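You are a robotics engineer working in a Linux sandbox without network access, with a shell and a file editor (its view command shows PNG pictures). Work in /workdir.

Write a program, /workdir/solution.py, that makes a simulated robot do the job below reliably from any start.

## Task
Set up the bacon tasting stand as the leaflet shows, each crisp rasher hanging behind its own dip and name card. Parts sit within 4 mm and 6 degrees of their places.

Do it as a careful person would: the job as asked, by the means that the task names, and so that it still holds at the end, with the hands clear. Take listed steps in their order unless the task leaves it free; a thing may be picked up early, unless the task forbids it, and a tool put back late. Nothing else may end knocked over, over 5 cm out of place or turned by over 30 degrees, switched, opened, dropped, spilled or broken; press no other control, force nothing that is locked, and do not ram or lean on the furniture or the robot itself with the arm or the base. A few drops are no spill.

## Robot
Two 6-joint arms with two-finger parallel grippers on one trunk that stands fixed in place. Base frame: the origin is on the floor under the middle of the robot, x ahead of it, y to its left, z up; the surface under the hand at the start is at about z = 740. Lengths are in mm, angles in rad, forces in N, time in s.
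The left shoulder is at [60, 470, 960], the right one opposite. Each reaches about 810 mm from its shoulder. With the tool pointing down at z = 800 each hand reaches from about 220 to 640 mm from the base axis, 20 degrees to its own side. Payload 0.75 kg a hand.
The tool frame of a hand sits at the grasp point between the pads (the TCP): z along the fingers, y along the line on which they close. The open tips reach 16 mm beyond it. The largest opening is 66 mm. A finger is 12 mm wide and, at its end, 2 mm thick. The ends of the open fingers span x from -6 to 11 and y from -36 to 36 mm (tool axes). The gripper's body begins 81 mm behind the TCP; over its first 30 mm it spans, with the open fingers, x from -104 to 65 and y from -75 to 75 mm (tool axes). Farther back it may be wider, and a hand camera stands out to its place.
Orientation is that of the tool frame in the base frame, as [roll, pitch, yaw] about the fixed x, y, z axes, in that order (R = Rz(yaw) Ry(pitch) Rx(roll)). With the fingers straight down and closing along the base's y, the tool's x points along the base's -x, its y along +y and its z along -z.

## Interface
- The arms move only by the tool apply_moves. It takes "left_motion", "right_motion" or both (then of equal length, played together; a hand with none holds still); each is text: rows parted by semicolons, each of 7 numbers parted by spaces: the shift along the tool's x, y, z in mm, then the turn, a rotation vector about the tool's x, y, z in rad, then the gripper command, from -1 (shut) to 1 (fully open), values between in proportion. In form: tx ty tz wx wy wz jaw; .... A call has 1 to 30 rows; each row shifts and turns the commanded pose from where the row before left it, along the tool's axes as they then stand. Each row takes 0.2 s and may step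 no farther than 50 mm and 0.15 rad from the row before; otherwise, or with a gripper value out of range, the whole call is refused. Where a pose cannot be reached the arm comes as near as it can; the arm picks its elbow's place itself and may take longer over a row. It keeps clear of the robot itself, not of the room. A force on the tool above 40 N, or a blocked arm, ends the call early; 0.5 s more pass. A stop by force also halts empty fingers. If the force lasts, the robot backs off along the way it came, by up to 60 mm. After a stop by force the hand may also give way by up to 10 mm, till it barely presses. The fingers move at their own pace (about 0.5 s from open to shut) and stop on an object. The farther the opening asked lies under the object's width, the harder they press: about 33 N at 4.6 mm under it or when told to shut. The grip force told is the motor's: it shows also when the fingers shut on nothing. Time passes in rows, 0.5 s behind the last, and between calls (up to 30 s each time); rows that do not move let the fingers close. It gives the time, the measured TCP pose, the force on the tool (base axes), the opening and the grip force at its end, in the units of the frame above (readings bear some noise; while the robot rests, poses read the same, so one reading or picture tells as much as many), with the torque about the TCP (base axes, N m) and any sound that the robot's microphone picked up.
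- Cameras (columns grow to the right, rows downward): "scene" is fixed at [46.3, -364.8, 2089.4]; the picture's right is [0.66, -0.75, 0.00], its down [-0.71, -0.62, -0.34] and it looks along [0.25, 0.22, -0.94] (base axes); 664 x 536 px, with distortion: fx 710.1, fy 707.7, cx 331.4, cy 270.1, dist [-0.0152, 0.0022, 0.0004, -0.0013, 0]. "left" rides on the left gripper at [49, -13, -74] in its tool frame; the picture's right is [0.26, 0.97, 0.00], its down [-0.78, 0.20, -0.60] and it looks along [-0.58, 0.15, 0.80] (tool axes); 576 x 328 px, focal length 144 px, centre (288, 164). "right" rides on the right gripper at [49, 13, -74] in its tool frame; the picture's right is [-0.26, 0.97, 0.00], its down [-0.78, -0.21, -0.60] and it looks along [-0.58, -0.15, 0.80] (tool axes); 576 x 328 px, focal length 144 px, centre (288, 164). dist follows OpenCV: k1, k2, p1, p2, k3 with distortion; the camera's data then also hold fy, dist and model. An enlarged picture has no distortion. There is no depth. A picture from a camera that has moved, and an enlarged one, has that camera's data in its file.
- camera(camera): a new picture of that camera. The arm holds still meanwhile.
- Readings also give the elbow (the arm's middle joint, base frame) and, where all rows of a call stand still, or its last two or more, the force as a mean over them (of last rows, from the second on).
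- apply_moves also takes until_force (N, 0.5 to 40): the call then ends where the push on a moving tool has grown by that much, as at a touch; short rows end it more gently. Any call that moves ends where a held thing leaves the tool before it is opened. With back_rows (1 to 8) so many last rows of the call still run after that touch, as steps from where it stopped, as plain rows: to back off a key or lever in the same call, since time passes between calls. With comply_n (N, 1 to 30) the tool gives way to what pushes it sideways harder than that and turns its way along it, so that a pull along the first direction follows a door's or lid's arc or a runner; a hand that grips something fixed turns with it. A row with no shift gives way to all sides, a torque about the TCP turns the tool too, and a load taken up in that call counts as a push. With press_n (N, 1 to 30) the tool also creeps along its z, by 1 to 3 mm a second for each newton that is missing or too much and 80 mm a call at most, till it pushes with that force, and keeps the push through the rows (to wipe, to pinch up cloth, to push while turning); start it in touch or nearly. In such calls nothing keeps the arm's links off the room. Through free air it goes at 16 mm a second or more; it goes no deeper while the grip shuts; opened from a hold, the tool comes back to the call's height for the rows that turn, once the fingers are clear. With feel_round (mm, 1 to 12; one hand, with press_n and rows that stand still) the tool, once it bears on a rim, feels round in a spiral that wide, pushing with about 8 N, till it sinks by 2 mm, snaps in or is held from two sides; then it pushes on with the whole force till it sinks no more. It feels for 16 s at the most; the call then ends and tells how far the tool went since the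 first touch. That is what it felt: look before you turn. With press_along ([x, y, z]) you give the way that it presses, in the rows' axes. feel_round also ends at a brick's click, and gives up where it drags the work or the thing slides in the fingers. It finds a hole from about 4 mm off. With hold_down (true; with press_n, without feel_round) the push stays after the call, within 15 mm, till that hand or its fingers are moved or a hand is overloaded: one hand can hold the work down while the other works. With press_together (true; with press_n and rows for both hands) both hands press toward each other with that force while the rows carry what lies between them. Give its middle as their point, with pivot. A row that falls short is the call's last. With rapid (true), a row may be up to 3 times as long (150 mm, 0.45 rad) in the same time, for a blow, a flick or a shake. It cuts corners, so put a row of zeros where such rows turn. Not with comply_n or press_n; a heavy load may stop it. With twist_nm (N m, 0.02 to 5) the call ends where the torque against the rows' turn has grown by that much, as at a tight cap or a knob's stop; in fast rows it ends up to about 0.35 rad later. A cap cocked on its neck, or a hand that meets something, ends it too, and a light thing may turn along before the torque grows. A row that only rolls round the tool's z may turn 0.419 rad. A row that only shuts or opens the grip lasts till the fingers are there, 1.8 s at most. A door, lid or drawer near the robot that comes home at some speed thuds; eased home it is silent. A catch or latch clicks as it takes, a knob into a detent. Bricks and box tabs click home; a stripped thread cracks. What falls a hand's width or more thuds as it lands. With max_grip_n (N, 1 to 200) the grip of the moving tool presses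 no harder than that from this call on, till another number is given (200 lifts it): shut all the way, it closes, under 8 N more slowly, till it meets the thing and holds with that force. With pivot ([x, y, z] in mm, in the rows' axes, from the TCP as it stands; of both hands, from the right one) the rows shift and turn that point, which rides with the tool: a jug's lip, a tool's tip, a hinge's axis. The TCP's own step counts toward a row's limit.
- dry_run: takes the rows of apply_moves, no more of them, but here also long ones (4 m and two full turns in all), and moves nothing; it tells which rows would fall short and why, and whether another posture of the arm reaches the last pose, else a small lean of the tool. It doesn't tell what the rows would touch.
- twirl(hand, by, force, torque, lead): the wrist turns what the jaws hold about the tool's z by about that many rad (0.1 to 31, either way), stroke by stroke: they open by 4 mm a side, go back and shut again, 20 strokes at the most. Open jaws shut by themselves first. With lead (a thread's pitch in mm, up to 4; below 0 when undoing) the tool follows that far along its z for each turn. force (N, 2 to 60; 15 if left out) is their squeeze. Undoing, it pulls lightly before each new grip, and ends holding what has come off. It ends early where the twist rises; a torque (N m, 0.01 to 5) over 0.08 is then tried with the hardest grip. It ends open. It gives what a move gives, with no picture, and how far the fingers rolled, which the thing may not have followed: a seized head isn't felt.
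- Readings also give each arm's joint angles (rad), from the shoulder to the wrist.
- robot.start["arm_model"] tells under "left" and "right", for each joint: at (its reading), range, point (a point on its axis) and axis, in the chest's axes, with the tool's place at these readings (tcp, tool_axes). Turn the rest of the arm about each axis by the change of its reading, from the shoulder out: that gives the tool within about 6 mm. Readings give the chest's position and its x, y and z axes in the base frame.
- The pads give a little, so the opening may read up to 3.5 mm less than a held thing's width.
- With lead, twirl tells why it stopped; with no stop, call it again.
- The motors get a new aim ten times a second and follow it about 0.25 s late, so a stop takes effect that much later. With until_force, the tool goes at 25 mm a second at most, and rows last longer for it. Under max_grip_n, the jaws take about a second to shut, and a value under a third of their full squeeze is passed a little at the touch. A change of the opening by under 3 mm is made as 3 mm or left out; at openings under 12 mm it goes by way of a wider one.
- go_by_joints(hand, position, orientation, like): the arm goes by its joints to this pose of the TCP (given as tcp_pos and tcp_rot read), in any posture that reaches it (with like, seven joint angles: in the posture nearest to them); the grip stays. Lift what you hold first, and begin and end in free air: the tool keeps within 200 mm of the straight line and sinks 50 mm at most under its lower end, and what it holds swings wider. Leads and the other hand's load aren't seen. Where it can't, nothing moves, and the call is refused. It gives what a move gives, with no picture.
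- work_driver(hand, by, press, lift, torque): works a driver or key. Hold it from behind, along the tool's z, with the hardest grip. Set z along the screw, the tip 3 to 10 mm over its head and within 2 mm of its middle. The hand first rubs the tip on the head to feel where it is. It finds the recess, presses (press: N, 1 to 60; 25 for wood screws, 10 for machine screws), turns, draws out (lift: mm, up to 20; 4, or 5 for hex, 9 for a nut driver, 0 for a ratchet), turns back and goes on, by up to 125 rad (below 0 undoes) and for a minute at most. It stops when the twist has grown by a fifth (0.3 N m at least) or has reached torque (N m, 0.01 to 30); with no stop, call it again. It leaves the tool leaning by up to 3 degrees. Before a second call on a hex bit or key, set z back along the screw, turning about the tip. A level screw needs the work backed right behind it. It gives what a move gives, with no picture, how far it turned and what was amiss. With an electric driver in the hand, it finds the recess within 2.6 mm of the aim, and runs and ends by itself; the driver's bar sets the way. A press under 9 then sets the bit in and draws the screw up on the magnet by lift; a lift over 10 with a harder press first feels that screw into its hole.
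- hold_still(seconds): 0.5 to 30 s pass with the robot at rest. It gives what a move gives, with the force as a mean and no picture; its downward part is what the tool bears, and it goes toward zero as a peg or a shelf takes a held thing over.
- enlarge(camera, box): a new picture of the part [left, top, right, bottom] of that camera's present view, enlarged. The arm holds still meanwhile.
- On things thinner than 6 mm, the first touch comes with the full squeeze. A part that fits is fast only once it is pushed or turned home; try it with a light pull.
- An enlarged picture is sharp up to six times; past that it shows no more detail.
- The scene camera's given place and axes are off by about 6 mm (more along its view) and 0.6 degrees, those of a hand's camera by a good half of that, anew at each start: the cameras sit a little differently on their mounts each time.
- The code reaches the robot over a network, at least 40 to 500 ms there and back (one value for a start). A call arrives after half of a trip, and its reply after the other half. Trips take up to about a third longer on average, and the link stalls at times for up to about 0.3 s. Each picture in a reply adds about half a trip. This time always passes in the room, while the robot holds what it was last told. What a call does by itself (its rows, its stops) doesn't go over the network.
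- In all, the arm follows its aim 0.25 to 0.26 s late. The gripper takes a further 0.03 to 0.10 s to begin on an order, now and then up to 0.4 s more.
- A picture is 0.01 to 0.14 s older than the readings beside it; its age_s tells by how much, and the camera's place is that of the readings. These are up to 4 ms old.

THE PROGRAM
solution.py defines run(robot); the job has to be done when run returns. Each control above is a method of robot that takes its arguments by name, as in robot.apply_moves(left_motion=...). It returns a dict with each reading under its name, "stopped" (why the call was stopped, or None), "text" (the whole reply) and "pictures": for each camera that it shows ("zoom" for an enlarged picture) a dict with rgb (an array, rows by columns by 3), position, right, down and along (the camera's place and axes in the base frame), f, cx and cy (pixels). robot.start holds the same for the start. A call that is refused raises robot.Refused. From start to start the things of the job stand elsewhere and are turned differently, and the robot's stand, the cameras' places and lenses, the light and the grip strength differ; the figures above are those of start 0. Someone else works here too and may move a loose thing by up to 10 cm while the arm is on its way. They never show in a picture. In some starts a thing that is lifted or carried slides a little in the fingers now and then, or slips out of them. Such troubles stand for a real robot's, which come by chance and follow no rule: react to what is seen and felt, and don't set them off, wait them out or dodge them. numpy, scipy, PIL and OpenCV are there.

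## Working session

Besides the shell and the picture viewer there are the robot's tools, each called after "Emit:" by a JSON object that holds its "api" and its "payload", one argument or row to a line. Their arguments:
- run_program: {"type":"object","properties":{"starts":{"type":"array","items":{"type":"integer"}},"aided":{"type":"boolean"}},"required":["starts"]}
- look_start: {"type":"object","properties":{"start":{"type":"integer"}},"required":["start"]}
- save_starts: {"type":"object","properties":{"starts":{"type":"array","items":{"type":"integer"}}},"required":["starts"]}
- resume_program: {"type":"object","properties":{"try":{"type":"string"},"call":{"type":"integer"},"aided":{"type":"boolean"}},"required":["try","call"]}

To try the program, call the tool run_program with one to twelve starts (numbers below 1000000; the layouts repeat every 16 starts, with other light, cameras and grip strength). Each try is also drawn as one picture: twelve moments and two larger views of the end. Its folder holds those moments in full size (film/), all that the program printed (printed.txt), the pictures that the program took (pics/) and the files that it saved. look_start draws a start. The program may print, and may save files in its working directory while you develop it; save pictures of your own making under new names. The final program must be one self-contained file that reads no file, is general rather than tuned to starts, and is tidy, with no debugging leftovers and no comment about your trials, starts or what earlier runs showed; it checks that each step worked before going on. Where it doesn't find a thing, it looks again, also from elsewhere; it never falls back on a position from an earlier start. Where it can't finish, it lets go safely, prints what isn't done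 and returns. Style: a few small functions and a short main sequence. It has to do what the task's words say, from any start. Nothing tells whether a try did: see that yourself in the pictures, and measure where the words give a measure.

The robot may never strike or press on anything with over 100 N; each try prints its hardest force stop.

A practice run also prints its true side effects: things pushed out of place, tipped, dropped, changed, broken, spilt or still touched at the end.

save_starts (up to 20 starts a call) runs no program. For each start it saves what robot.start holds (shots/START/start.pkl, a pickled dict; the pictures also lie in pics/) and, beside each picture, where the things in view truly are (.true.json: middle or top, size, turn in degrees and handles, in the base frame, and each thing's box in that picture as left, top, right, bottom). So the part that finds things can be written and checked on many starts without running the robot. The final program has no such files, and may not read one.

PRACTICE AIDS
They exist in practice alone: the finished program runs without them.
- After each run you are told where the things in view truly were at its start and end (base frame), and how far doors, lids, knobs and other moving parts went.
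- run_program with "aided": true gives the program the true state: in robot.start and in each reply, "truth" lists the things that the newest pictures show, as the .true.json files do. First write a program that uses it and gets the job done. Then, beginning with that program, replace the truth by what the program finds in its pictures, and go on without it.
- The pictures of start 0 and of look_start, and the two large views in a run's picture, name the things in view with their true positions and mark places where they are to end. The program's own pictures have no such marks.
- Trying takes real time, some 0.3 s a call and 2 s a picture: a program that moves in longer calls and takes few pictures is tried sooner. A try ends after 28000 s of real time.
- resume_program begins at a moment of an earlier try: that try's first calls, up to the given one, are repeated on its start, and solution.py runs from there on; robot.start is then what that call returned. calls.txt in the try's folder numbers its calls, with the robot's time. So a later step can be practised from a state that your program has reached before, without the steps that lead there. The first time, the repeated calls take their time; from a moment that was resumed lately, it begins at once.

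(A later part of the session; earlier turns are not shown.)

View /workdir/tmp/a.png

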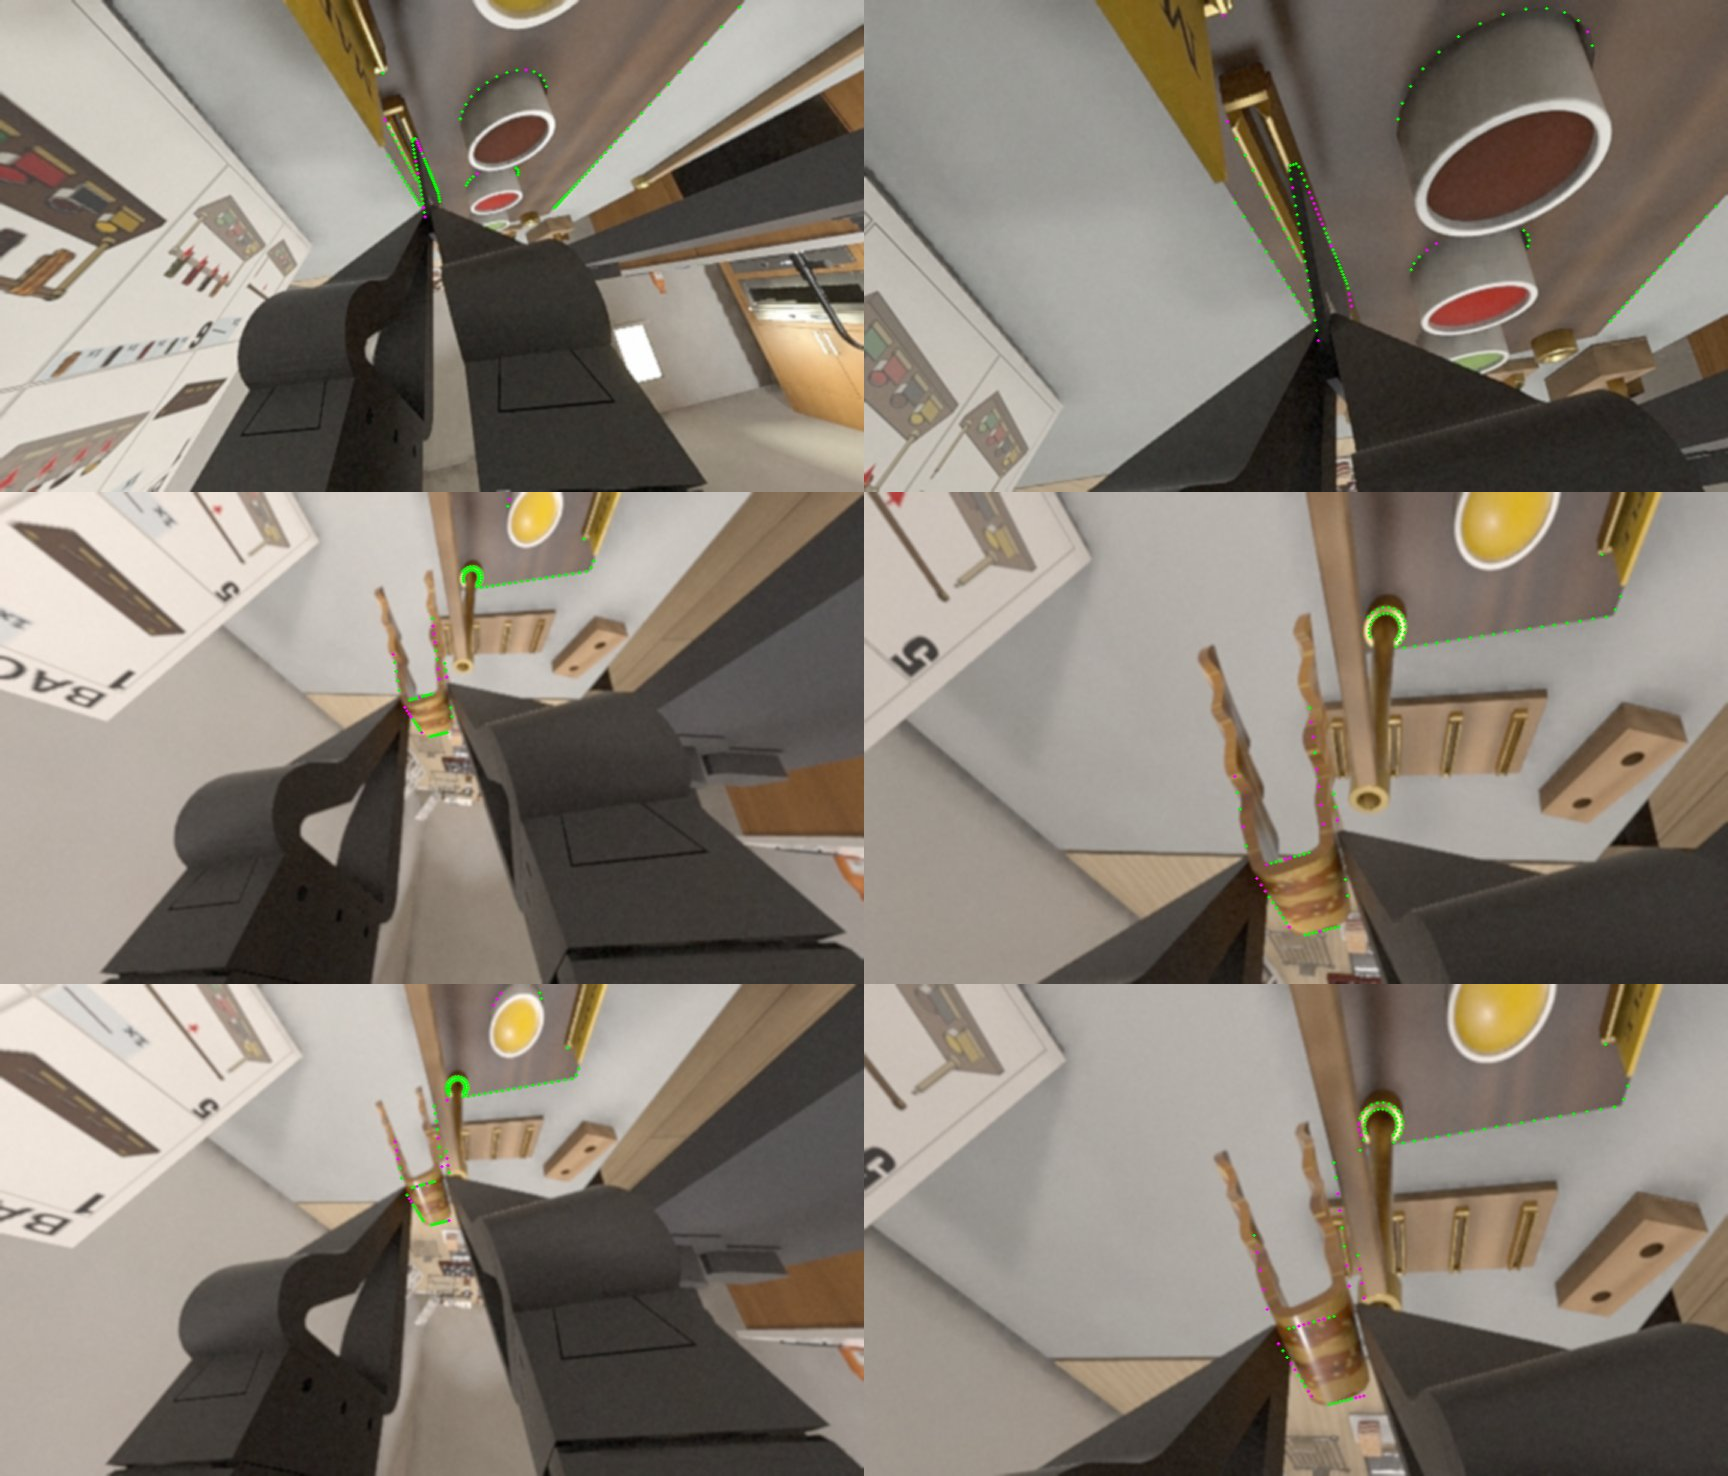

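```bash
cd /workdir; wc -l src/*; cat src/a_base.py src/b_things.py
```

```text
  109 src/a_base.py
  286 src/b_things.py
  159 src/c_vision.py
  176 src/d_arm.py
  154 src/e_world.py
  162 src/f_travel.py
  126 src/g_plan.py
  237 src/h_work.py
 1409 total
"""Sets up the bacon tasting stand in the leaflet's order: cups, cards, posts, rail, rashers.

Lengths are in mm and poses are 4 x 4 matrices. Every thing is found by fitting a model of its
edges to the pictures; the arms are calibrated against the stand before the work begins.
"""
import itertools
from dataclasses import dataclass, replace

import cv2
import numpy as np
from scipy.optimize import least_squares, linear_sum_assignment
from scipy.spatial import ConvexHull
from scipy.spatial.transform import Rotation

TABLE = 740.0
DEG = np.pi / 180
inv, norm = np.linalg.inv, np.linalg.norm


class Trouble(Exception):
    """A step did not work out."""


# ---------------------------------------------------------------- poses and kinematics

def pose(rotation=np.eye(3), position=(0, 0, 0)):
    T = np.eye(4)
    T[:3, :3], T[:3, 3] = rotation, position
    return T


def rz(a):
    c, s = np.cos(a), np.sin(a)
    return np.array([[c, -s, 0], [s, c, 0], [0, 0, 1]])


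def ry(a):
    c, s = np.cos(a), np.sin(a)
    return np.array([[c, 0, s], [0, 1, 0], [-s, 0, c]])


def turn(vector):
    return cv2.Rodrigues(np.array(vector, float))[0]


def rotvec(R):
    return Rotation.from_matrix(R).as_rotvec()


def at(x=0, y=0, z=0, yaw=0):
    return pose(rz(yaw), (x, y, z))


def twist(v):
    return pose(turn(v[:3]), v[3:6])


def untwist(T):
    return np.r_[rotvec(T[:3, :3]), T[:3, 3]]


def carry(T, points):
    return np.asarray(points, float) @ T[:3, :3].T + T[:3, 3]


def wrap(angle):
    return (angle + np.pi) % (2 * np.pi) - np.pi


def yaw_of(T):
    return np.arctan2(T[1, 0], T[0, 0])


def lean_of(T):
    return np.arccos(np.clip(T[2, 2], -1, 1))


def levelled(T, z=TABLE):
    return at(*T[:2, 3], z, yaw_of(T))


def grid(*axes):
    return np.array(list(itertools.product(*axes)), float)


def spread(half, step):
    return np.arange(-(half // step), half // step + 1) * step


UPPER_ARM, FOREARM, HAND = np.array([59.55, 0, 300]), 300.0, 199.7


def forward(q):
    """The tool's pose from the shoulder at these joint angles."""
    upper = rz(q[0]) @ ry(q[1])
    fore = upper @ ry(q[2])
    tool = fore @ rz(q[3]) @ ry(q[4]) @ rz(q[5])
    return pose(tool, upper @ UPPER_ARM + FOREARM * fore[:, 2] + HAND * tool[:, 2])


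def inverse(T):
    """The elbow-up joint angles of a tool pose; the elbow is straight where it is out of reach."""
    wrist, a, crank = T[:3, 3] - HAND * T[:3, 2], norm(UPPER_ARM), np.arctan2(*UPPER_ARM[::2])
    bend = np.arccos(np.clip((wrist @ wrist - a * a - FOREARM ** 2) / (2 * a * FOREARM), -1, 1))
    swing = np.arctan2(wrist[1], wrist[0])
    lift = np.arctan2(norm(wrist[:2]), wrist[2]) - np.arctan2(FOREARM * np.sin(bend), a + FOREARM * np.cos(bend))
    M = (rz(swing) @ ry(lift + bend)).T @ T[:3, :3]
    return np.array([swing, lift - crank, bend + crank, np.arctan2(M[1, 2], M[0, 2]),
                     np.arccos(np.clip(M[2, 2], -1, 1)), np.arctan2(M[2, 1], -M[2, 0])])


# ---------------------------------------------------------------- shapes
# An edge is a row of: point, tangent, direction to the inside, colour step towards the inside.

def tone(*rgb):
    return np.array(rgb) / norm(rgb)


DARK, LIGHT, ANY = tone(-1, -1, -1), tone(1, 1, 1), np.zeros(3)
BRASS, WOOD, VIVID = tone(.55, .25, -.8), tone(.5, -.1, -.85), tone(.1, -.3, -1)


def stroke(a, b, inward, colour, spacing=4):
    a, b = np.array(a, float), np.array(b, float)
    n = max(3, int(norm(b - a) / spacing))
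    rest = np.full((n, 9), [*(b - a) / norm(b - a), *inward, *colour])
    return np.hstack([a + (np.arange(n)[:, None] + .5) / n * (b - a), rest])


def ring(centre, radius, colour, n=24):
    a = np.arange(n) * 2 * np.pi / n
    out = np.stack([np.cos(a), np.sin(a), 0 * a], 1)
    return np.hstack([centre + radius * out, out @ rz(-np.pi / 2), -out, np.full((n, 3), colour)])


def polygon(corners, colour, spacing=4):
    corners = np.array(corners, float)
    return np.vstack([stroke(a, b, corners.mean(0) - (a + b) / 2, colour, spacing)
                      for a, b in zip(corners, np.roll(corners, 1, 0))])


def rectangle(x, y, half_x, half_y, z, colour, spacing=4):
    edges = polygon([(x + i * half_x, y + j * half_y, z) for i, j in ((1, 1), (-1, 1), (-1, -1), (1, -1))], colour, spacing)
    edges[:, 6:9] /= norm(edges[:, 6:9], axis=1, keepdims=True)
    return edges


def moved(edges, T):
    return np.hstack([carry(T, edges[:, :3]), edges[:, 3:6] @ T[:3, :3].T, edges[:, 6:9] @ T[:3, :3].T, edges[:, 9:]])


def far(edges, eye, slope=0.0):
    """Those edges whose inside is turned to the eye; a negative slope takes more of them."""
    sight = eye - edges[:, :3]
    return edges[np.sum(sight * edges[:, 6:9], 1) > slope * abs(sight[:, 2])]


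def near(edges, eye, slope=0.0):
    sight = eye - edges[:, :3]
    return edges[np.sum(sight * edges[:, 6:9], 1) <= slope * abs(sight[:, 2])]


def flanks(eye, radius, low, high, colour, spacing=3):
    """The two outlines of an upright cylinder."""
    half, spacing = np.arccos(radius / max(norm(eye[:2]), radius)), spacing * norm(eye - [0, 0, high]) / (norm(eye[:2]) + 1)
    outs = [rz(np.arctan2(eye[1], eye[0]) + s * half)[:, 0] for s in (-1, 1)]
    return np.vstack([stroke(radius * o + [0, 0, low], radius * o + [0, 0, high], -o, colour, spacing) for o in outs])


def outline(eye, low, high, colour, spacing=4, along=(0, 1, 2)):
    """A box's outline, as far as it runs along these axes."""
    ends, found = np.array([low, high], float), [np.zeros((0, 12))]
    seen = np.array([eye < ends[0], eye > ends[1]])
    for k, s, t in itertools.product(along, (0, 1), (0, 1)):
        i, j = (k + 1) % 3, (k + 2) % 3
        if seen[s, i] != seen[t, j]:
            a, inward = ends.copy(), np.zeros(3)
            a[:, i], a[:, j], inward[i], inward[j] = ends[s, i], ends[t, j], 1 - 2 * s, 1 - 2 * t
            found.append(stroke(*a, inward, colour, spacing))
    return np.vstack(found)


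class Solid:
    """A convex body."""

    def __init__(self, corners):
        self.corners = np.array(corners, float)
        self.planes = np.unique(ConvexHull(self.corners).equations.round(6), axis=0)


def box(low, high):
    return Solid(grid(*zip(low, high)))


def column(x, y, radius, low, high):
    return Solid(np.vstack([ring((x, y, z), radius * 1.02, ANY, 12)[:, :3] for z in (low, high)]))


class Bodies:
    """Solids in their places, each with its owner: a list of (owner, pose, solid)."""

    def __init__(self, placed):
        self.owners = [owner for owner, _, _ in placed]
        self.corners = [carry(T, solid.corners) for _, T, solid in placed]
        self.planes = [solid.planes @ inv(T) for _, T, solid in placed]
        self.packed = [(np.vstack(rows), np.cumsum([0] + [len(r) for r in rows[:-1]])) if placed else None
                       for rows in (self.corners, self.planes)]

    def beyond(self, other):
        """For each of these solids and each of the other's, how far the latter lies outside a face of the former."""
        (planes, plane_starts), (corners, corner_starts) = self.packed[1], other.packed[0]
        heights = planes[:, :3] @ corners.T + planes[:, 3:]
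        return np.maximum.reduceat(np.minimum.reduceat(heights, corner_starts, 1), plane_starts, 0)

    def gap(self, other):
        return np.maximum(self.beyond(other), other.beyond(self).T).min()


# ---------------------------------------------------------------- the things of the job

COLUMNS = {'maple': -120, 'pepper': -40, 'chilli': 40, 'herb': 120}
BOARD, WELL_Y, WELL_Z, SLOT_Y, SOCKET_X, SOCKET_Y, SOCKET_Z, SHOULDER = 22, -12, 8, -68, 168, 50, 8, 150
SOCKETS, HOLDER_SLOTS = (-SOCKET_X, SOCKET_X), (-72, -24, 24, 72)
STAND_FACE, STAND_FOOT = rectangle(0, 0, 190, 85, BOARD - .4, DARK, 7), rectangle(0, 0, 190, 85, 0, DARK, 14)
WELL_RIMS = np.vstack([ring((x, WELL_Y, BOARD - .4), 24, DARK, 32) for x in COLUMNS.values()])
STAND_LIPS = np.vstack([rectangle(x, SLOT_Y, 31.05, 4.8, 31.25, LIGHT, 5) for x in COLUMNS.values()])
SOCKET_RIMS = np.vstack([ring((x, SOCKET_Y, 36), r, c) for x in SOCKETS for r, c in ((13, LIGHT), (9.6, DARK))])
HOLDER_LIPS = np.vstack([rectangle(0, y, 31.05, 4.8, 21.25, LIGHT, 8) for y in HOLDER_SLOTS])
EYE_RIMS, EYE_FEET, EYE_HOLES = (np.vstack([ring((x, 0, z), r, c) for x in SOCKETS])
                                 for z, r, c in ((14, 10.3, BRASS), (0, 10.3, BRASS), (14, 6.35, DARK)))
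SHEET = pose(turn([61.2 * DEG, 0, 0]), (0, 0, 3))


def stand_edges(eye):
    rims = far(WELL_RIMS, eye, .15)
    floors = rims * ([1] * 9 + [-1] * 3) - 13.2 * np.eye(12)[2]
    rims = WELL_RIMS if norm(eye) < 400 else rims
    return [far(STAND_FACE, eye), near(STAND_FOOT, eye, -.15), rims, floors, far(STAND_LIPS, eye, -.05), SOCKET_RIMS]


def leaflet_edges(eye):
    return [moved(edges, SHEET) for edges in (rectangle(0, 151.5, 210, 151.5, 0, ANY, 20), rectangle(152, 64, 45, 20.5, 0, DARK, 8),
                                              polygon([(-196, 189, 0), (-117, 173, 0), (-105, 195, 0), (-182, 210, 0)], DARK, 8))]


def rack_edges(eye):
    return [rectangle(0, 0, 144.5, 39.5, 3, ANY, 8), outline(eye, (-130, -5, 106), (130, 5, 116), ANY, 12, along=[0]),
            *[outline(eye, (x - 1.5, -11.5, 3), (x + 1.5, 11.5, 116), ANY, 12) for x in (-135, 135)]]


def holder_edges(eye):
    return [outline(eye, (-37.7, -89.7, 0), (37.7, 89.7, 12), WOOD, 6), far(HOLDER_LIPS, eye, -.05)]


def block_edges(eye):
    return [outline(eye, (-50, -25, 0), (50, 25, 29.6), WOOD)]


def cup_edges(eye):
    return [ring((0, 0, 35), 20.25, VIVID, 36), far(ring((0, 0, 35), 22.8, LIGHT, 36), eye, -.1),
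            flanks(eye, 23, 5, 33, ANY, 2), near(ring((0, 0, 2), 22.8, ANY, 36), eye, -.2)]


def card_edges(eye):
    return [outline(eye, (-27.9, -.9, 0), (27.9, .9, 44), VIVID, 2)]


def post_edges(eye):
    top = ring((0, 0, SHOULDER), 7, BRASS, 24)
    return [flanks(eye, 7, 3, SHOULDER, BRASS, 5), flanks(eye, 3.45, SHOULDER + 3, 163, BRASS, 1.5), far(top, eye, -.1),
            near(top, eye, -.1) * ([1] * 9 + [0] * 3), near(ring((0, 0, .5), 6.8, ANY, 32), eye, -.03)]


def rail_edges(eye):
    return [outline(eye, (-156, -5, 2.4), (156, 5, 11.6), WOOD, 4, along=[0]), EYE_HOLES,
            far(EYE_RIMS[abs(EYE_RIMS[:, 0]) > 160], eye, -.1), near(EYE_FEET[abs(EYE_FEET[:, 0]) > 160], eye, -.15)]


def rasher_edges(eye):
    end = np.sign(eye[0])
    found = [stroke((-14.7 * end, -5, 2.8), (-14.7 * end, 5, 2.8), (end, 0, 0), VIVID, 1),
             stroke((14.7 * end, -5, .5), (14.7 * end, 5, .5), (-end, 0, 1), VIVID, 1)]
    for s in (-1, 1):
        if s * eye[1] > 8.3 - eye[2] / 15:
            found += [stroke((x, s * 8.3, -3), (x, s * 11, -45), (-x, 0, 0), VIVID, 5) for x in (-14.7, 14.7)]
        else:
            found += [stroke((-13, s * 7.8, 1), (13, s * 7.8, 1), (0, -s, -1), VIVID, 2.5),
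                      stroke((14.7 * end, s * 8.3, -3), (14.7 * end, s * 10, -30), (-end, -s, 0), ANY, 5)]
    return found


def finger_edges(eye):
    """The tips of the open fingers."""
    return [stroke(np.multiply(a, [1, s, 1]), np.multiply(b, [1, s, 1]), inward, DARK, 1.5) for s in (-1, 1)
            for a, b, inward in (((6.9, 36.3, 15), (12.8, 49, -14), (-1, -s, 0)), ((-1.5, 33, 15.5), (5.5, 33, 15.5), (0, 0, -1)),
                                 ((-2.9, 33, 15), (-10.6, 34.9, -14), (1, 0, 0)))]


RESTING, ASTRAY = (.5, .5, 3, 5, 5, 2), (1.5, 1.5, 1.5, 2.5, 2.5, 1)


@dataclass(eq=False)
class Kind:
    """What things of one sort look like, and how they are handled."""
    name: str
    edges: callable
    solids: list
    sketch: tuple = None         # how coarsely, and by how many of its groups of edges, it is searched for
    period: float = 180          # degrees after which it looks the same; 0 if it is round
    core: object = None          # points that show its flavour's colour
    palette: dict = None         # those colours, as tint() gives them
    slack: tuple = RESTING       # how freely it sits in its seat: turns in degrees, then shifts
    proof: float = 0.45          # the share of its edges that shows it to be there
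    width: float = 0             # the opening that the fingers read on it
    opening: float = 66
    force: float = 200
    depth: float = 0             # how far it sinks into the snug part of its seat
    lift: float = 0              # how far it must rise to be well clear
    grasps: tuple = ()           # the fingertips' x and z on it, and the hand's tilt in degrees
    leans: tuple = ((0,), (0,))  # sideways leans in degrees that it bears when taken and when put
    slopes: tuple = (0,)         # of its way out of the seat, along its x
    asides: tuple = ((), ())     # sideways shifts for a good look at it when seated and when held
    lookout: float = 0           # how much higher the hand rises for that look
    corner: float = 0            # the x of the corner by which it is led in first, if any

    def __post_init__(self):
        self.corners = np.vstack([np.zeros(3)] + [solid.corners for solid in self.solids])
        self.radius, self.top = norm(self.corners[:, :2], axis=1).max(), self.corners[:, 2].max()

    def sketched(self, riders=()):
        """A stand-in to search for, with the (part, pose) that it bears."""
        return replace(self, edges=lambda eye: self.edges(eye)[:self.sketch[1]] + [
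            moved(part.kind.seen_from(eye, seat)[::2], seat) for part, seat in riders])

    def seen_from(self, eye, T):
        return np.vstack(self.edges(carry(inv(T), eye)))


STAND = Kind('stand', stand_edges, [box((-190, -85, 0), (190, 85, BOARD))]
             + [box((x - 31, SLOT_Y - 4.6, BOARD), (x + 31, SLOT_Y + 4.6, 31)) for x in COLUMNS.values()]
             + [column(x, SOCKET_Y, 12.6, BOARD, 36) for x in SOCKETS], (6.5, 2), 360, slack=(.3, .3, .4, 1.5, 1.5, 1.2), proof=.3)
LEAFLET = Kind('leaflet', leaflet_edges, [Solid([(x, y, z) for x in (-215, 215) for y, z in ((-5, 0), (145, 275), (230, 0))])], (8, 3), 360)
RACK = Kind('rack', rack_edges, [box((-145, -40, 0), (145, 40, 3)), box((-135, -5, 106), (135, 5, 116))]
            + [box((x - 2, -12, 3), (x + 2, 12, 117)) for x in (-135, 135)], (4.5, 4))
HOLDER = Kind('card holder', holder_edges, [box((-38, -90, 0), (38, 90, 12))]
              + [box((-31, y - 4.6, 12), (31, y + 4.6, 21)) for y in HOLDER_SLOTS], (4, 1))
BLOCK = Kind('post block', block_edges, [box((-50, -25, 0), (50, 25, 30))], (3.5, 1))
CUP = Kind('cup', cup_edges, [column(0, 0, 23, 0, 36)], (1.4, 4), period=0, core=grid(spread(12, 4), spread(12, 4), [33]),
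           palette={'maple': (1.25, .96), 'pepper': (.31, .1), 'chilli': (.78, .05), 'herb': (.5, .77)},
           slack=(.5, .5, .1, 1, 1, .6), width=45, depth=14, lift=29,
           grasps=[(0, 21, t) for t in (0, 10, 20, 28, 35, 42, 50)] + [(0, 27, 36), (0, 27, 43)])
CARD = Kind('card', card_edges, [box((-28, -1, 0), (28, 1, 44))], core=grid(spread(24, 4), [0], [18, 22, 32, 36, 40]),
            palette={'maple': (.59, .42), 'pepper': (.12, .08), 'chilli': (.45, .08), 'herb': (.1, .3)},
            slack=(2, .5, .8, .9, .6, .6), width=1, opening=24, depth=9.3, lift=24, corner=28,
            grasps=[(x, 31, t) for x, t in ((0, 0), (0, 15), (0, 28), (-8, 35), (-16, 40))],
            leans=((0, 4, -4, 8, -8), (0, 3, -3, 6, -6)), asides=((28, -54, 15), (-14, 16)))
POST = Kind('post', post_edges, [column(0, 0, 7, 0, SHOULDER), column(0, 0, 3.5, SHOULDER, 171)], period=0,
            slack=(.5, .5, .1, .6, .6, .6), width=13, opening=46, depth=28, lift=43,
            grasps=[(0, z, t) for z, t in ((100, 10), (100, 25), (92, 40), (85, 50), (75, 60))], asides=((), (-24, 24)))
RAIL = Kind('rail', rail_edges, [box((-158, -5, 0), (158, 5, 14))] + [column(x, 0, 10, 0, 14) for x in SOCKETS], (3.5, 4),
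            slack=(1, .2, .6, 2, 2, .5), width=9.2, opening=36, depth=21, lift=36,
            grasps=[(x, 4.5 + t / 30, t) for x, t in ((0, 0), (0, 15), (0, 28), (-25, 35), (-50, 38))], leans=((0, 4, -4, 8, -8), (0,)))
RASHER = Kind('rasher', rasher_edges, [Solid([(x, s * y, z) for x in (-15, 15) for s in (-1, 1) for y, z in ((8.4, 3), (16, -85))])],
              core=grid(spread(10, 2), [-4, 0, 4], [-2, 1]),
              palette={'maple': (1.09, .63), 'pepper': (.29, .07), 'chilli': (.86, .14), 'herb': (.56, .48)},
              slack=(1.2, .5, 1.5, 2.5, 1.2, .6), proof=.3, width=19.5, opening=42, force=8, lift=98, lookout=50,
              grasps=[(x, -8, t) for x, t in ((0, 0), (0, 15), (0, 28), (-4, 39))],
              leans=((0, 5, -5), (0, 8, -8, 15, -15)), slopes=(0, -.4, -.8))
CARD_HUES = {'maple': tone(.35, .45, -.8), 'pepper': DARK, 'chilli': tone(.7, -.55, -.45), 'herb': tone(-.75, .65, -.1)}


class Thing:
    """One thing: its pose T as last seen, its support (None for the table), its seat on that, and its goal on the stand."""

    def __init__(self, kind, label='', goal=None):
        self.kind, self.label, self.goal = kind, label, goal
        self.T, self.support, self.seat, self.lost = np.eye(4), None, np.eye(4), True

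    def __str__(self):
        return ('the %s %s' % (self.label, self.kind.name)).replace('  ', ' ')

    @property
    def known(self):
        return not self.lost and (self.support is None or self.support.known)

    @property
    def home(self):
        return self.support.T @ self.seat if self.support else self.seat

    @property
    def slack(self):
        return self.kind.slack if self.support or self.kind is STAND else RESTING

    def bodies(self, T=None):
        return [(self, self.T if T is None else T, solid) for solid in self.kind.solids]
```

```bash
cd /workdir; cat src/c_vision.py src/d_arm.py
```

```text
# ---------------------------------------------------------------- seeing

def sample(image, pixels, how=cv2.INTER_LINEAR, border=cv2.BORDER_REPLICATE):
    return cv2.remap(image, pixels.astype(np.float32), None, how, borderMode=border)


def strength(steps, colour):
    """How far colour steps go the expected way; their size where any way will do."""
    size = np.sqrt(np.einsum('...i,...i', steps, steps))
    return np.where(colour.any(-1), np.einsum('...i,...i', steps, colour), 0.7 * size)


class View:
    """A picture, its camera's pose, and the hands and other bodies that may stand in the way."""

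    def __init__(self, picture, T, hands=(), bodies=()):
        self.T, self.f, self.centre = T, picture['f'], np.array([picture['cx'], picture['cy']]) - 0.5
        self.rgb = cv2.GaussianBlur(picture['rgb'].astype(np.float32), (0, 0), 0.8)
        self.hands, self.bodies = [*hands], Bodies([*hands, *bodies])

    def pixels(self, points):
        local = (points - self.T[:3, 3]) @ self.T[:3, :3]
        return local[..., :2] / np.maximum(local[..., 2:], 1) * self.f + self.centre

    def pixel_size(self, points):
        return np.maximum((points - self.T[:3, 3]) @ self.T[:3, 2], 1) / self.f

    def shows(self, points, owner=None):
        pixels, eye = self.pixels(points), self.T[:3, 3]
        seen = ((pixels > 3) & (pixels < np.array(self.rgb.shape[1::-1]) - 4)).all(1)
        if self.bodies.owners and seen.any():
            (planes, starts), rays = self.bodies.packed[1], points[seen] - eye
            slope = rays @ planes[:, :3].T
            crossing = (0.7 - planes[:, :3] @ eye - planes[:, 3]) / np.where(slope == 0, 1e-9, slope)
            enters = np.maximum.reduceat(np.where(slope < 0, crossing, 0), starts, 1)
            leaves = np.minimum.reduceat(np.where(slope >= 0, crossing, 9), starts, 1)
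            hidden = (enters < leaves) & ((1 - enters) * norm(rays, axis=1, keepdims=True) > 4)
            seen[seen] = ~hidden[:, [other is not owner for other in self.bodies.owners]].any(1)
        return seen

    def edges(self, thing, T):
        """The thing's edges that this view should show if it stood at T."""
        edges = thing.kind.seen_from(self.T[:3, 3], T)
        if thing.kind is CARD and thing.label:
            edges[:, 9:] = CARD_HUES[thing.label]
        return edges[self.shows(carry(T, edges[:, :3]), thing)]

    def normals(self, edges, T):
        """Where the edges lie in the picture, and the direction across them to the inside."""
        pixels, ahead, inside = (self.pixels(carry(T, edges[:, :3] + 0.05 * d)) for d in (0, edges[:, 3:6], edges[:, 6:9]))
        across = (ahead - pixels)[:, ::-1] * [-1, 1]
        across *= np.sign(np.sum(across * (inside - pixels), 1, keepdims=True))
        return pixels, across / (norm(across, axis=1, keepdims=True) + 1e-12)

    def match(self, edges, T, reach):
        """For each edge the best colour step within reach (px): its pixel, its normal, and if there is one."""
        pixels, across = self.normals(edges, T)
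        offsets = spread(reach + 2, 0.5)
        profile = sample(self.rgb, pixels[:, None] + across[:, None] * offsets[:, None], cv2.INTER_CUBIC)
        steps = strength((profile[:, 2:] - profile[:, :-2]) / (profile.mean(1, keepdims=True) + 15), edges[:, None, 9:])
        before, here, after, offsets = steps[:, :-2], steps[:, 1:-1], steps[:, 2:], offsets[2:-2]
        merit = ((here > before) & (here >= after)) * np.minimum(here, 0.3) * np.exp(-0.5 * (offsets / reach) ** 2)
        best = np.arange(len(edges)), merit.argmax(1)
        shift = offsets[best[1]] + 0.25 * (before - after)[best] / np.minimum((before + after - 2 * here)[best], -1e-9)
        found = merit[best] > 0.035
        return pixels + across * np.where(found, shift, 0)[:, None], across, found

    def tint(self, thing, T):
        """How red and how green the thing is, measured by the table's brightness and less any white gloss."""
        points = carry(T, thing.kind.core)
        seen = self.shows(points, thing)
        table = np.percentile(self.rgb[::8, ::8], 75, axis=(0, 1))
        light = (sample(self.rgb, self.pixels(points[seen] if seen.any() else points)[None])[0] / table) ** 2.2
        return np.sqrt(np.median(light - light.min(1, keepdims=True), 0))[:2]


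def search(view, kind, poses, shifts, blur):
    """Tries each pose with each shift; gives each pose at its best shift, best first."""
    results, slopes = [], {}
    for T in poses:
        edges = kind.seen_from(view.T[:3, 3], T)
        edges = edges[np.linspace(0, len(edges) - 1, 64).astype(int)]
        points = carry(T, edges[:, :3])
        sigma = 1.5 ** round(np.log(np.clip(blur / np.median(view.pixel_size(points)), 1, 25)) / np.log(1.5))
        if sigma not in slopes:
            shade = cv2.GaussianBlur(np.log(view.rgb + 15), (0, 0), sigma)
            slopes[sigma] = [cv2.Sobel(shade, -1, i, 1 - i, scale=sigma * 0.31) for i in (1, 0)]
        across, pixels = view.normals(edges, T)[1].astype(np.float32), view.pixels(points + shifts[:, None])
        steps = sum(sample(slopes[sigma][i], pixels, border=cv2.BORDER_CONSTANT) * across[:, i:i + 1] for i in (0, 1))
        merit = np.tanh(strength(steps, edges[:, 9:].astype(np.float32)) / 0.1).sum(1)
        results.append((merit.max(), at(*shifts[merit.argmax()]) @ T))
    return [T for _, T in sorted(results, key=lambda result: -result[0])]


def nearby(view, kind, T, reach):
    """The likeliest pose within reach of T, at the same height."""
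    blur = 1 + reach / 25
    yaws = spread(min(reach / kind.radius, .5), 2.5 * blur / kind.radius) if kind.period else [0]
    steps = spread(reach, 1.5 * blur)
    return search(view, kind, [T @ at(yaw=yaw) for yaw in yaws], grid(steps, steps, [0]), blur)[0]


def on_table(view, kind, others, count):
    """Likely poses anywhere on the table, clear of the other bodies."""
    blur, tile, picks, corners = kind.sketch[0], 220 if kind.period else 60, [], kind.solids[0].corners
    step, steps = 2.5 * blur / kind.radius, spread(tile / 2 + blur, 2 * blur)
    yaws = spread(.9, step) - np.pi / 2 if kind.name == LEAFLET.name else np.arange(0, max(kind.period * DEG, step), step)
    tiles = grid(np.arange(190 + tile / 2, 850, tile), np.arange(-720 + tile / 2, 500, tile))
    for T in search(view, kind, [at(x, y, TABLE, yaw) for x, y in tiles for yaw in yaws], grid(steps, steps, [0]), blur):
        fresh = all(abs(carry(T, corners) - carry(U, corners)).max() > 16 + 4 * blur for U in picks)
        if fresh and Bodies(Thing(kind).bodies(T)).gap(others) > -12:
            picks.append(T)
            if len(picks) == count:
                break
    return picks


@dataclass
class Fit:
    share: float                 # of the edges that agree
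    T: np.ndarray
    certainty: np.ndarray        # the information matrix of a twist of the pose


def fit(views, thing, T, doubt, reach, about=None):
    """Fits a pose to the edges found within reach (mm). It is good to doubt beforehand:
    turns in degrees, then shifts, on its own axes or those of about."""
    about = T if about is None else about
    rest, doubt, x = inv(about) @ T, np.multiply(doubt, [DEG] * 3 + [1] * 3), np.zeros(6)
    for span in reach * np.array([1, .7, .45, .3, .15, 0, 0]):
        seen = []
        for view in views:
            edges = view.edges(thing, T)
            if len(edges) > 3:
                size = np.median(view.pixel_size(carry(T, edges[:, :3])))
                grain = np.hypot(0.4, 0.15 / size)
                radius = np.clip(span / size, 1.5 + 2 * grain, 30)
                seen.append((view, carry(rest, edges[:, :3]), *view.match(edges, T, radius), grain, radius / 4))
        if not seen:
            return Fit(0.0, T, np.zeros((6, 6)))

        def errors(x):
            U = about @ twist(x)
            return np.concatenate([np.sum((view.pixels(carry(U, p)) - m) * n, 1) for view, p, m, n, *_ in seen])
        found, grain, scale, count = np.hstack([np.broadcast_arrays(*s[4:], s[4].sum()) for s in seen])
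        error = errors(x)
        jacobian = np.stack([errors(x + d) - error for d in np.eye(6) * 1e-5], 1) / 1e-5
        for _ in range(3):
            weighted = jacobian.T * found / (1 + (error / scale) ** 2) / (grain ** 2 * np.maximum(1, count / 25))
            x = x - np.linalg.solve(weighted @ jacobian + np.diag(doubt ** -2.0), weighted @ error + x / doubt ** 2)
            error = errors(x)
        T = about @ twist(x) @ rest
    return Fit(np.sum(found * (abs(error) < 2.5 * grain)) / (len(found) + 5), T, weighted @ jacobian)


def best_of(fits):
    return max(fits, key=lambda found: found.share)


# ---------------------------------------------------------------- the arms

DOWN, TIP = np.diag([-1.0, 1.0, -1.0]), np.array([2.0, 0, 16])
LOWER = np.array([-2.9, -1.6, 0.5, -2.2, 0.27, -2.85])
UPPER = np.array([2.9, 1.17, 2.85, 2.2, 2.1, 2.85])
SAG = np.array([[0, -17, 0, 0, 0, 0], [0, -6.5, -9, 0, 0, 0], [0, -1.5, -2.5, 0, -5.5, 0]]) * 1e-3
PLAY = np.array([3, 6, 6, 2, 4.5, 3]) * 1e-3
FINGER = Solid([(TIP[0] + s * half, y, z) for half, ys, z in ((5.3, (0, 2.5), 16), (24, (4, 33), -50)) for s in (-1, 1) for y in ys])
KNUCKLE = box((-26, 4, -85), (30, 42, -46))
HAND_BODY = [box((-44, -78, -132), (32, 78, -79)), box((-107, -31, -138), (0, 31, -78)),
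             box((0, -30, -112), (67, 30, -64)), box((-48, -48, -250), (48, 48, -130))]
FOREARM_BODY = box((-45, -45, -FOREARM), (45, 45, 0))
GRIPPER = Thing(Kind('gripper', finger_edges, []))


def matrix_of(picture):
    axes = np.stack([picture['right'], picture['down'], picture['along']], 1)
    return pose(Rotation.from_matrix(axes).as_matrix(), picture['position'])


def sag(q):
    """How far each joint's command must lead it to bear the upper arm, the forearm and the hand."""
    return np.sin(q[1] + np.array([0.2, q[2], q[2] + q[4]])) @ SAG


def line(A, B, step=20.0):
    """The poses on the straight way from A to B."""
    shift, spin = B[:3, 3] - A[:3, 3], rotvec(A[:3, :3].T @ B[:3, :3])
    n = int(max(norm(shift) / step, norm(spin) / 0.12)) + 1
    return [pose(A[:3, :3] @ turn(spin * t), A[:3, 3] + shift * t) for t in np.arange(1, n + 1) / n]


def path(poses, step):
    return [T for A, B in zip(poses, poses[1:]) for T in line(A, B, step)]


def fingers(T, gap):
    mirrors = [T @ np.diag([1, s, 1, 1]) @ at(0, gap / 2) for s in (-1, 1)]
    return [(GRIPPER, U, solid) for U in mirrors for solid in (FINGER, KNUCKLE)]


def enlarge(robot, camera, view, points):
    """A picture of that part of a camera's whole view which holds the points."""
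    size = np.array(view.rgb.shape[1::-1])
    pixels = np.clip(view.pixels(points), 0, size)
    span = size * np.clip(np.max((np.ptp(pixels, axis=0) + 12) / size), 1 / 6, 1)
    corner = np.clip((pixels.min(0) + pixels.max(0) - span) / 2, 0, size - span)
    return robot.enlarge(camera=camera, box=[int(v) for v in (*corner, *corner + span)])['pictures']['zoom']


class Arm:
    """One arm. It corrects for the errors of its footing and its joints' zeros, and for how far each
    joint trails its command: by a sag, plus a play whose sign is that of the joint's last motion."""

    def __init__(self, robot, side):
        self.robot, self.side, self.sign = robot, side, 1 if side == 'left' else -1
        self.shoulder = np.array([60.0, 470 * self.sign, 960])
        self.footing, self.zeros, self.bias, self.play = at(*self.shoulder), np.zeros(6), np.zeros(6), PLAY.copy()
        self.opening, self.load, self.held, self.origin = 66.0, None, None, None
        self.read(robot.start)
        self.command, self.lens = self.q + 0.9 * sag(self.q), robot.start['pictures'][side]
        self.mount = self.given_mount = inv(self.tool) @ matrix_of(self.lens)
        self.parked = self.unpolar([self.sign * np.pi / 2, 300, 120, 0, 0, 0])

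    def read(self, reply):
        """Takes in a reply. The coarse joint readings are refined by the finer pose reading."""
        told = pose(Rotation.from_euler('xyz', reply[self.side + '_tcp_rot']).as_matrix(), reply[self.side + '_tcp_pos'] - self.shoulder)
        coarse = np.delete(reply[self.side + '_joint angles'], 2) * np.where([1, 0, 0, 1, 0, 1], -self.sign, 1)
        self.gap = reply[self.side + '_finger_gap']
        self.note(least_squares(lambda q: np.r_[(q - coarse) / 6e-4, untwist(inv(told) @ forward(q)) / np.repeat([1e-3, .08], 3)],
                                coarse, max_nfev=3).x)

    def note(self, q):
        self.q = q
        if self.load:
            self.load.T = self.tool @ self.held

    @property
    def tool(self):
        return self.footing @ forward(self.q + self.zeros)

    def angles_at(self, T):
        """What the joints read when the tool is truly at this pose."""
        return inverse(inv(self.footing) @ T) - self.zeros

    def strain(self, T):
        """How far (rad) the joints lie beyond their comfortable range at this pose; below 0 within it."""
        q = self.angles_at(T)
        return max((LOWER - q).max(), (q - UPPER).max())

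    def within_reach(self, T):
        """The pose, drawn towards the shoulder as far as need be."""
        wrist = T[:3, 3] - HAND * T[:3, 2] - self.shoulder
        excess = max(0, 1 - np.sqrt(max(585 ** 2 - wrist[2] ** 2, 0)) / norm(wrist[:2]))
        return at(*-excess * wrist[:2]) @ T

    def bodies(self, T, gap):
        q = self.angles_at(T)
        forearm = pose(rz(q[0]) @ ry(q[1] + q[2]), T[:3, 3] - HAND * T[:3, 2])
        return fingers(T, gap) + [(GRIPPER, T, solid) for solid in HAND_BODY] + [(GRIPPER, forearm, FOREARM_BODY)]

    def rows_to(self, q):
        """The rows that take the command to these joint angles."""
        poses = [forward(self.command)] + line(forward(self.command), forward(q), 45)
        self.command = q
        return [' '.join('%.6f' % v for v in (*np.roll(untwist(inv(A) @ B), 3), self.opening / 33 - 1)) for A, B in zip(poses, poses[1:])]

    def send(self, rows, **options):
        for i in range(0, len(rows), 30):
            reply = self.robot.apply_moves(**{self.side + '_motion': ';'.join(rows[i:i + 30])}, **options)
            self.read(reply)
            if reply['stopped']:
                self.command = self.q
                if self.load and 'left the tool' in reply['stopped']:
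                    self.load.lost, self.load = True, None
                raise Trouble('the %s arm was stopped: %s' % (self.side, reply['stopped']))

    def follow(self, poses, learn=True):
        """Moves through the poses and then slackens, so that friction holds the joints still."""
        rows, last, way = [], self.q, np.zeros(6)
        for q in map(self.angles_at, poses):
            moving = abs(q - last) > 1e-3
            way, last = np.where(moving, np.sign(q - last), way), np.where(moving, q, last)
            slack, lead = q + sag(q) + self.bias, way * (self.play + np.eye(6)[1] * 0.4 * abs(sag(q)))
            rows += self.rows_to(slack + lead)
        for share in np.linspace(1, 0, 4):
            rows += self.rows_to(slack + share * lead)
        self.aim, self.way = slack + lead, way
        self.send(rows)
        short = np.clip(q - self.q, -0.012, 0.012) * abs(way) * learn
        self.bias, self.play = self.bias + 0.45 * short, self.play + 0.05 * way * short

    def move(self, T, step=12.0, learn=True):
        self.follow(line(self.tool, T, step), learn)

    def miss(self, T, point=TIP):
        """How far a point that rides with the tool lies from where pose T would put it."""
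        return carry(self.tool, point) - carry(T, point)

    def settle(self, T, within, point=TIP):
        for _ in range(4):
            if norm(self.miss(T, point) * [1, 1, .6]) < within:
                return
            self.move(T, 4)

    def grip(self, opening, force=200):
        self.opening = opening
        self.send(self.rows_to(self.command) * 4, max_grip_n=force)

    def polar(self, T):
        """A pose as swing, radius and height about the shoulder, heading from the swing, and lean."""
        x, y, z = T[:3, 3] - self.shoulder
        swing, upright = np.arctan2(y, x), T[:3, :3] @ DOWN
        heading = np.arctan2(upright[1, 0] - upright[0, 1], upright[0, 0] + upright[1, 1])
        return np.r_[swing, np.hypot(x, y), z, wrap(heading - swing), rotvec(rz(-heading) @ upright)[:2]]

    def unpolar(self, p):
        return pose(rz(p[0] + p[3]) @ turn([*p[4:], 0]) @ DOWN, self.shoulder + rz(p[0]) @ [p[1], 0, p[2]])

    def arc(self, A, B):
        """The poses on the way round the shoulder from A to B, eased at both ends."""
        a, b = self.polar(A), self.polar(B)
        n = int(np.max(abs(b - a) * [max(a[1], b[1]) / 28, 1 / 28, 1 / 28, 10, 10, 10])) + 2
        t = np.arange(1, n + 1) / n
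        return [self.within_reach(self.unpolar(a + (b - a) * s)) for s in t - np.sin(2 * np.pi * t) / 16]

    def snap(self, points=None):
        """A picture from the hand's camera, enlarged about the points; it also renews the joint readings."""
        if points is None:
            picture = self.robot.camera(camera=self.side)['pictures'][self.side]
        else:
            picture = enlarge(self.robot, self.side, View(self.lens, self.tool @ self.mount), points)
        self.note(inverse(at(*-self.shoulder) @ matrix_of(picture) @ inv(self.given_mount)))
        return picture
```

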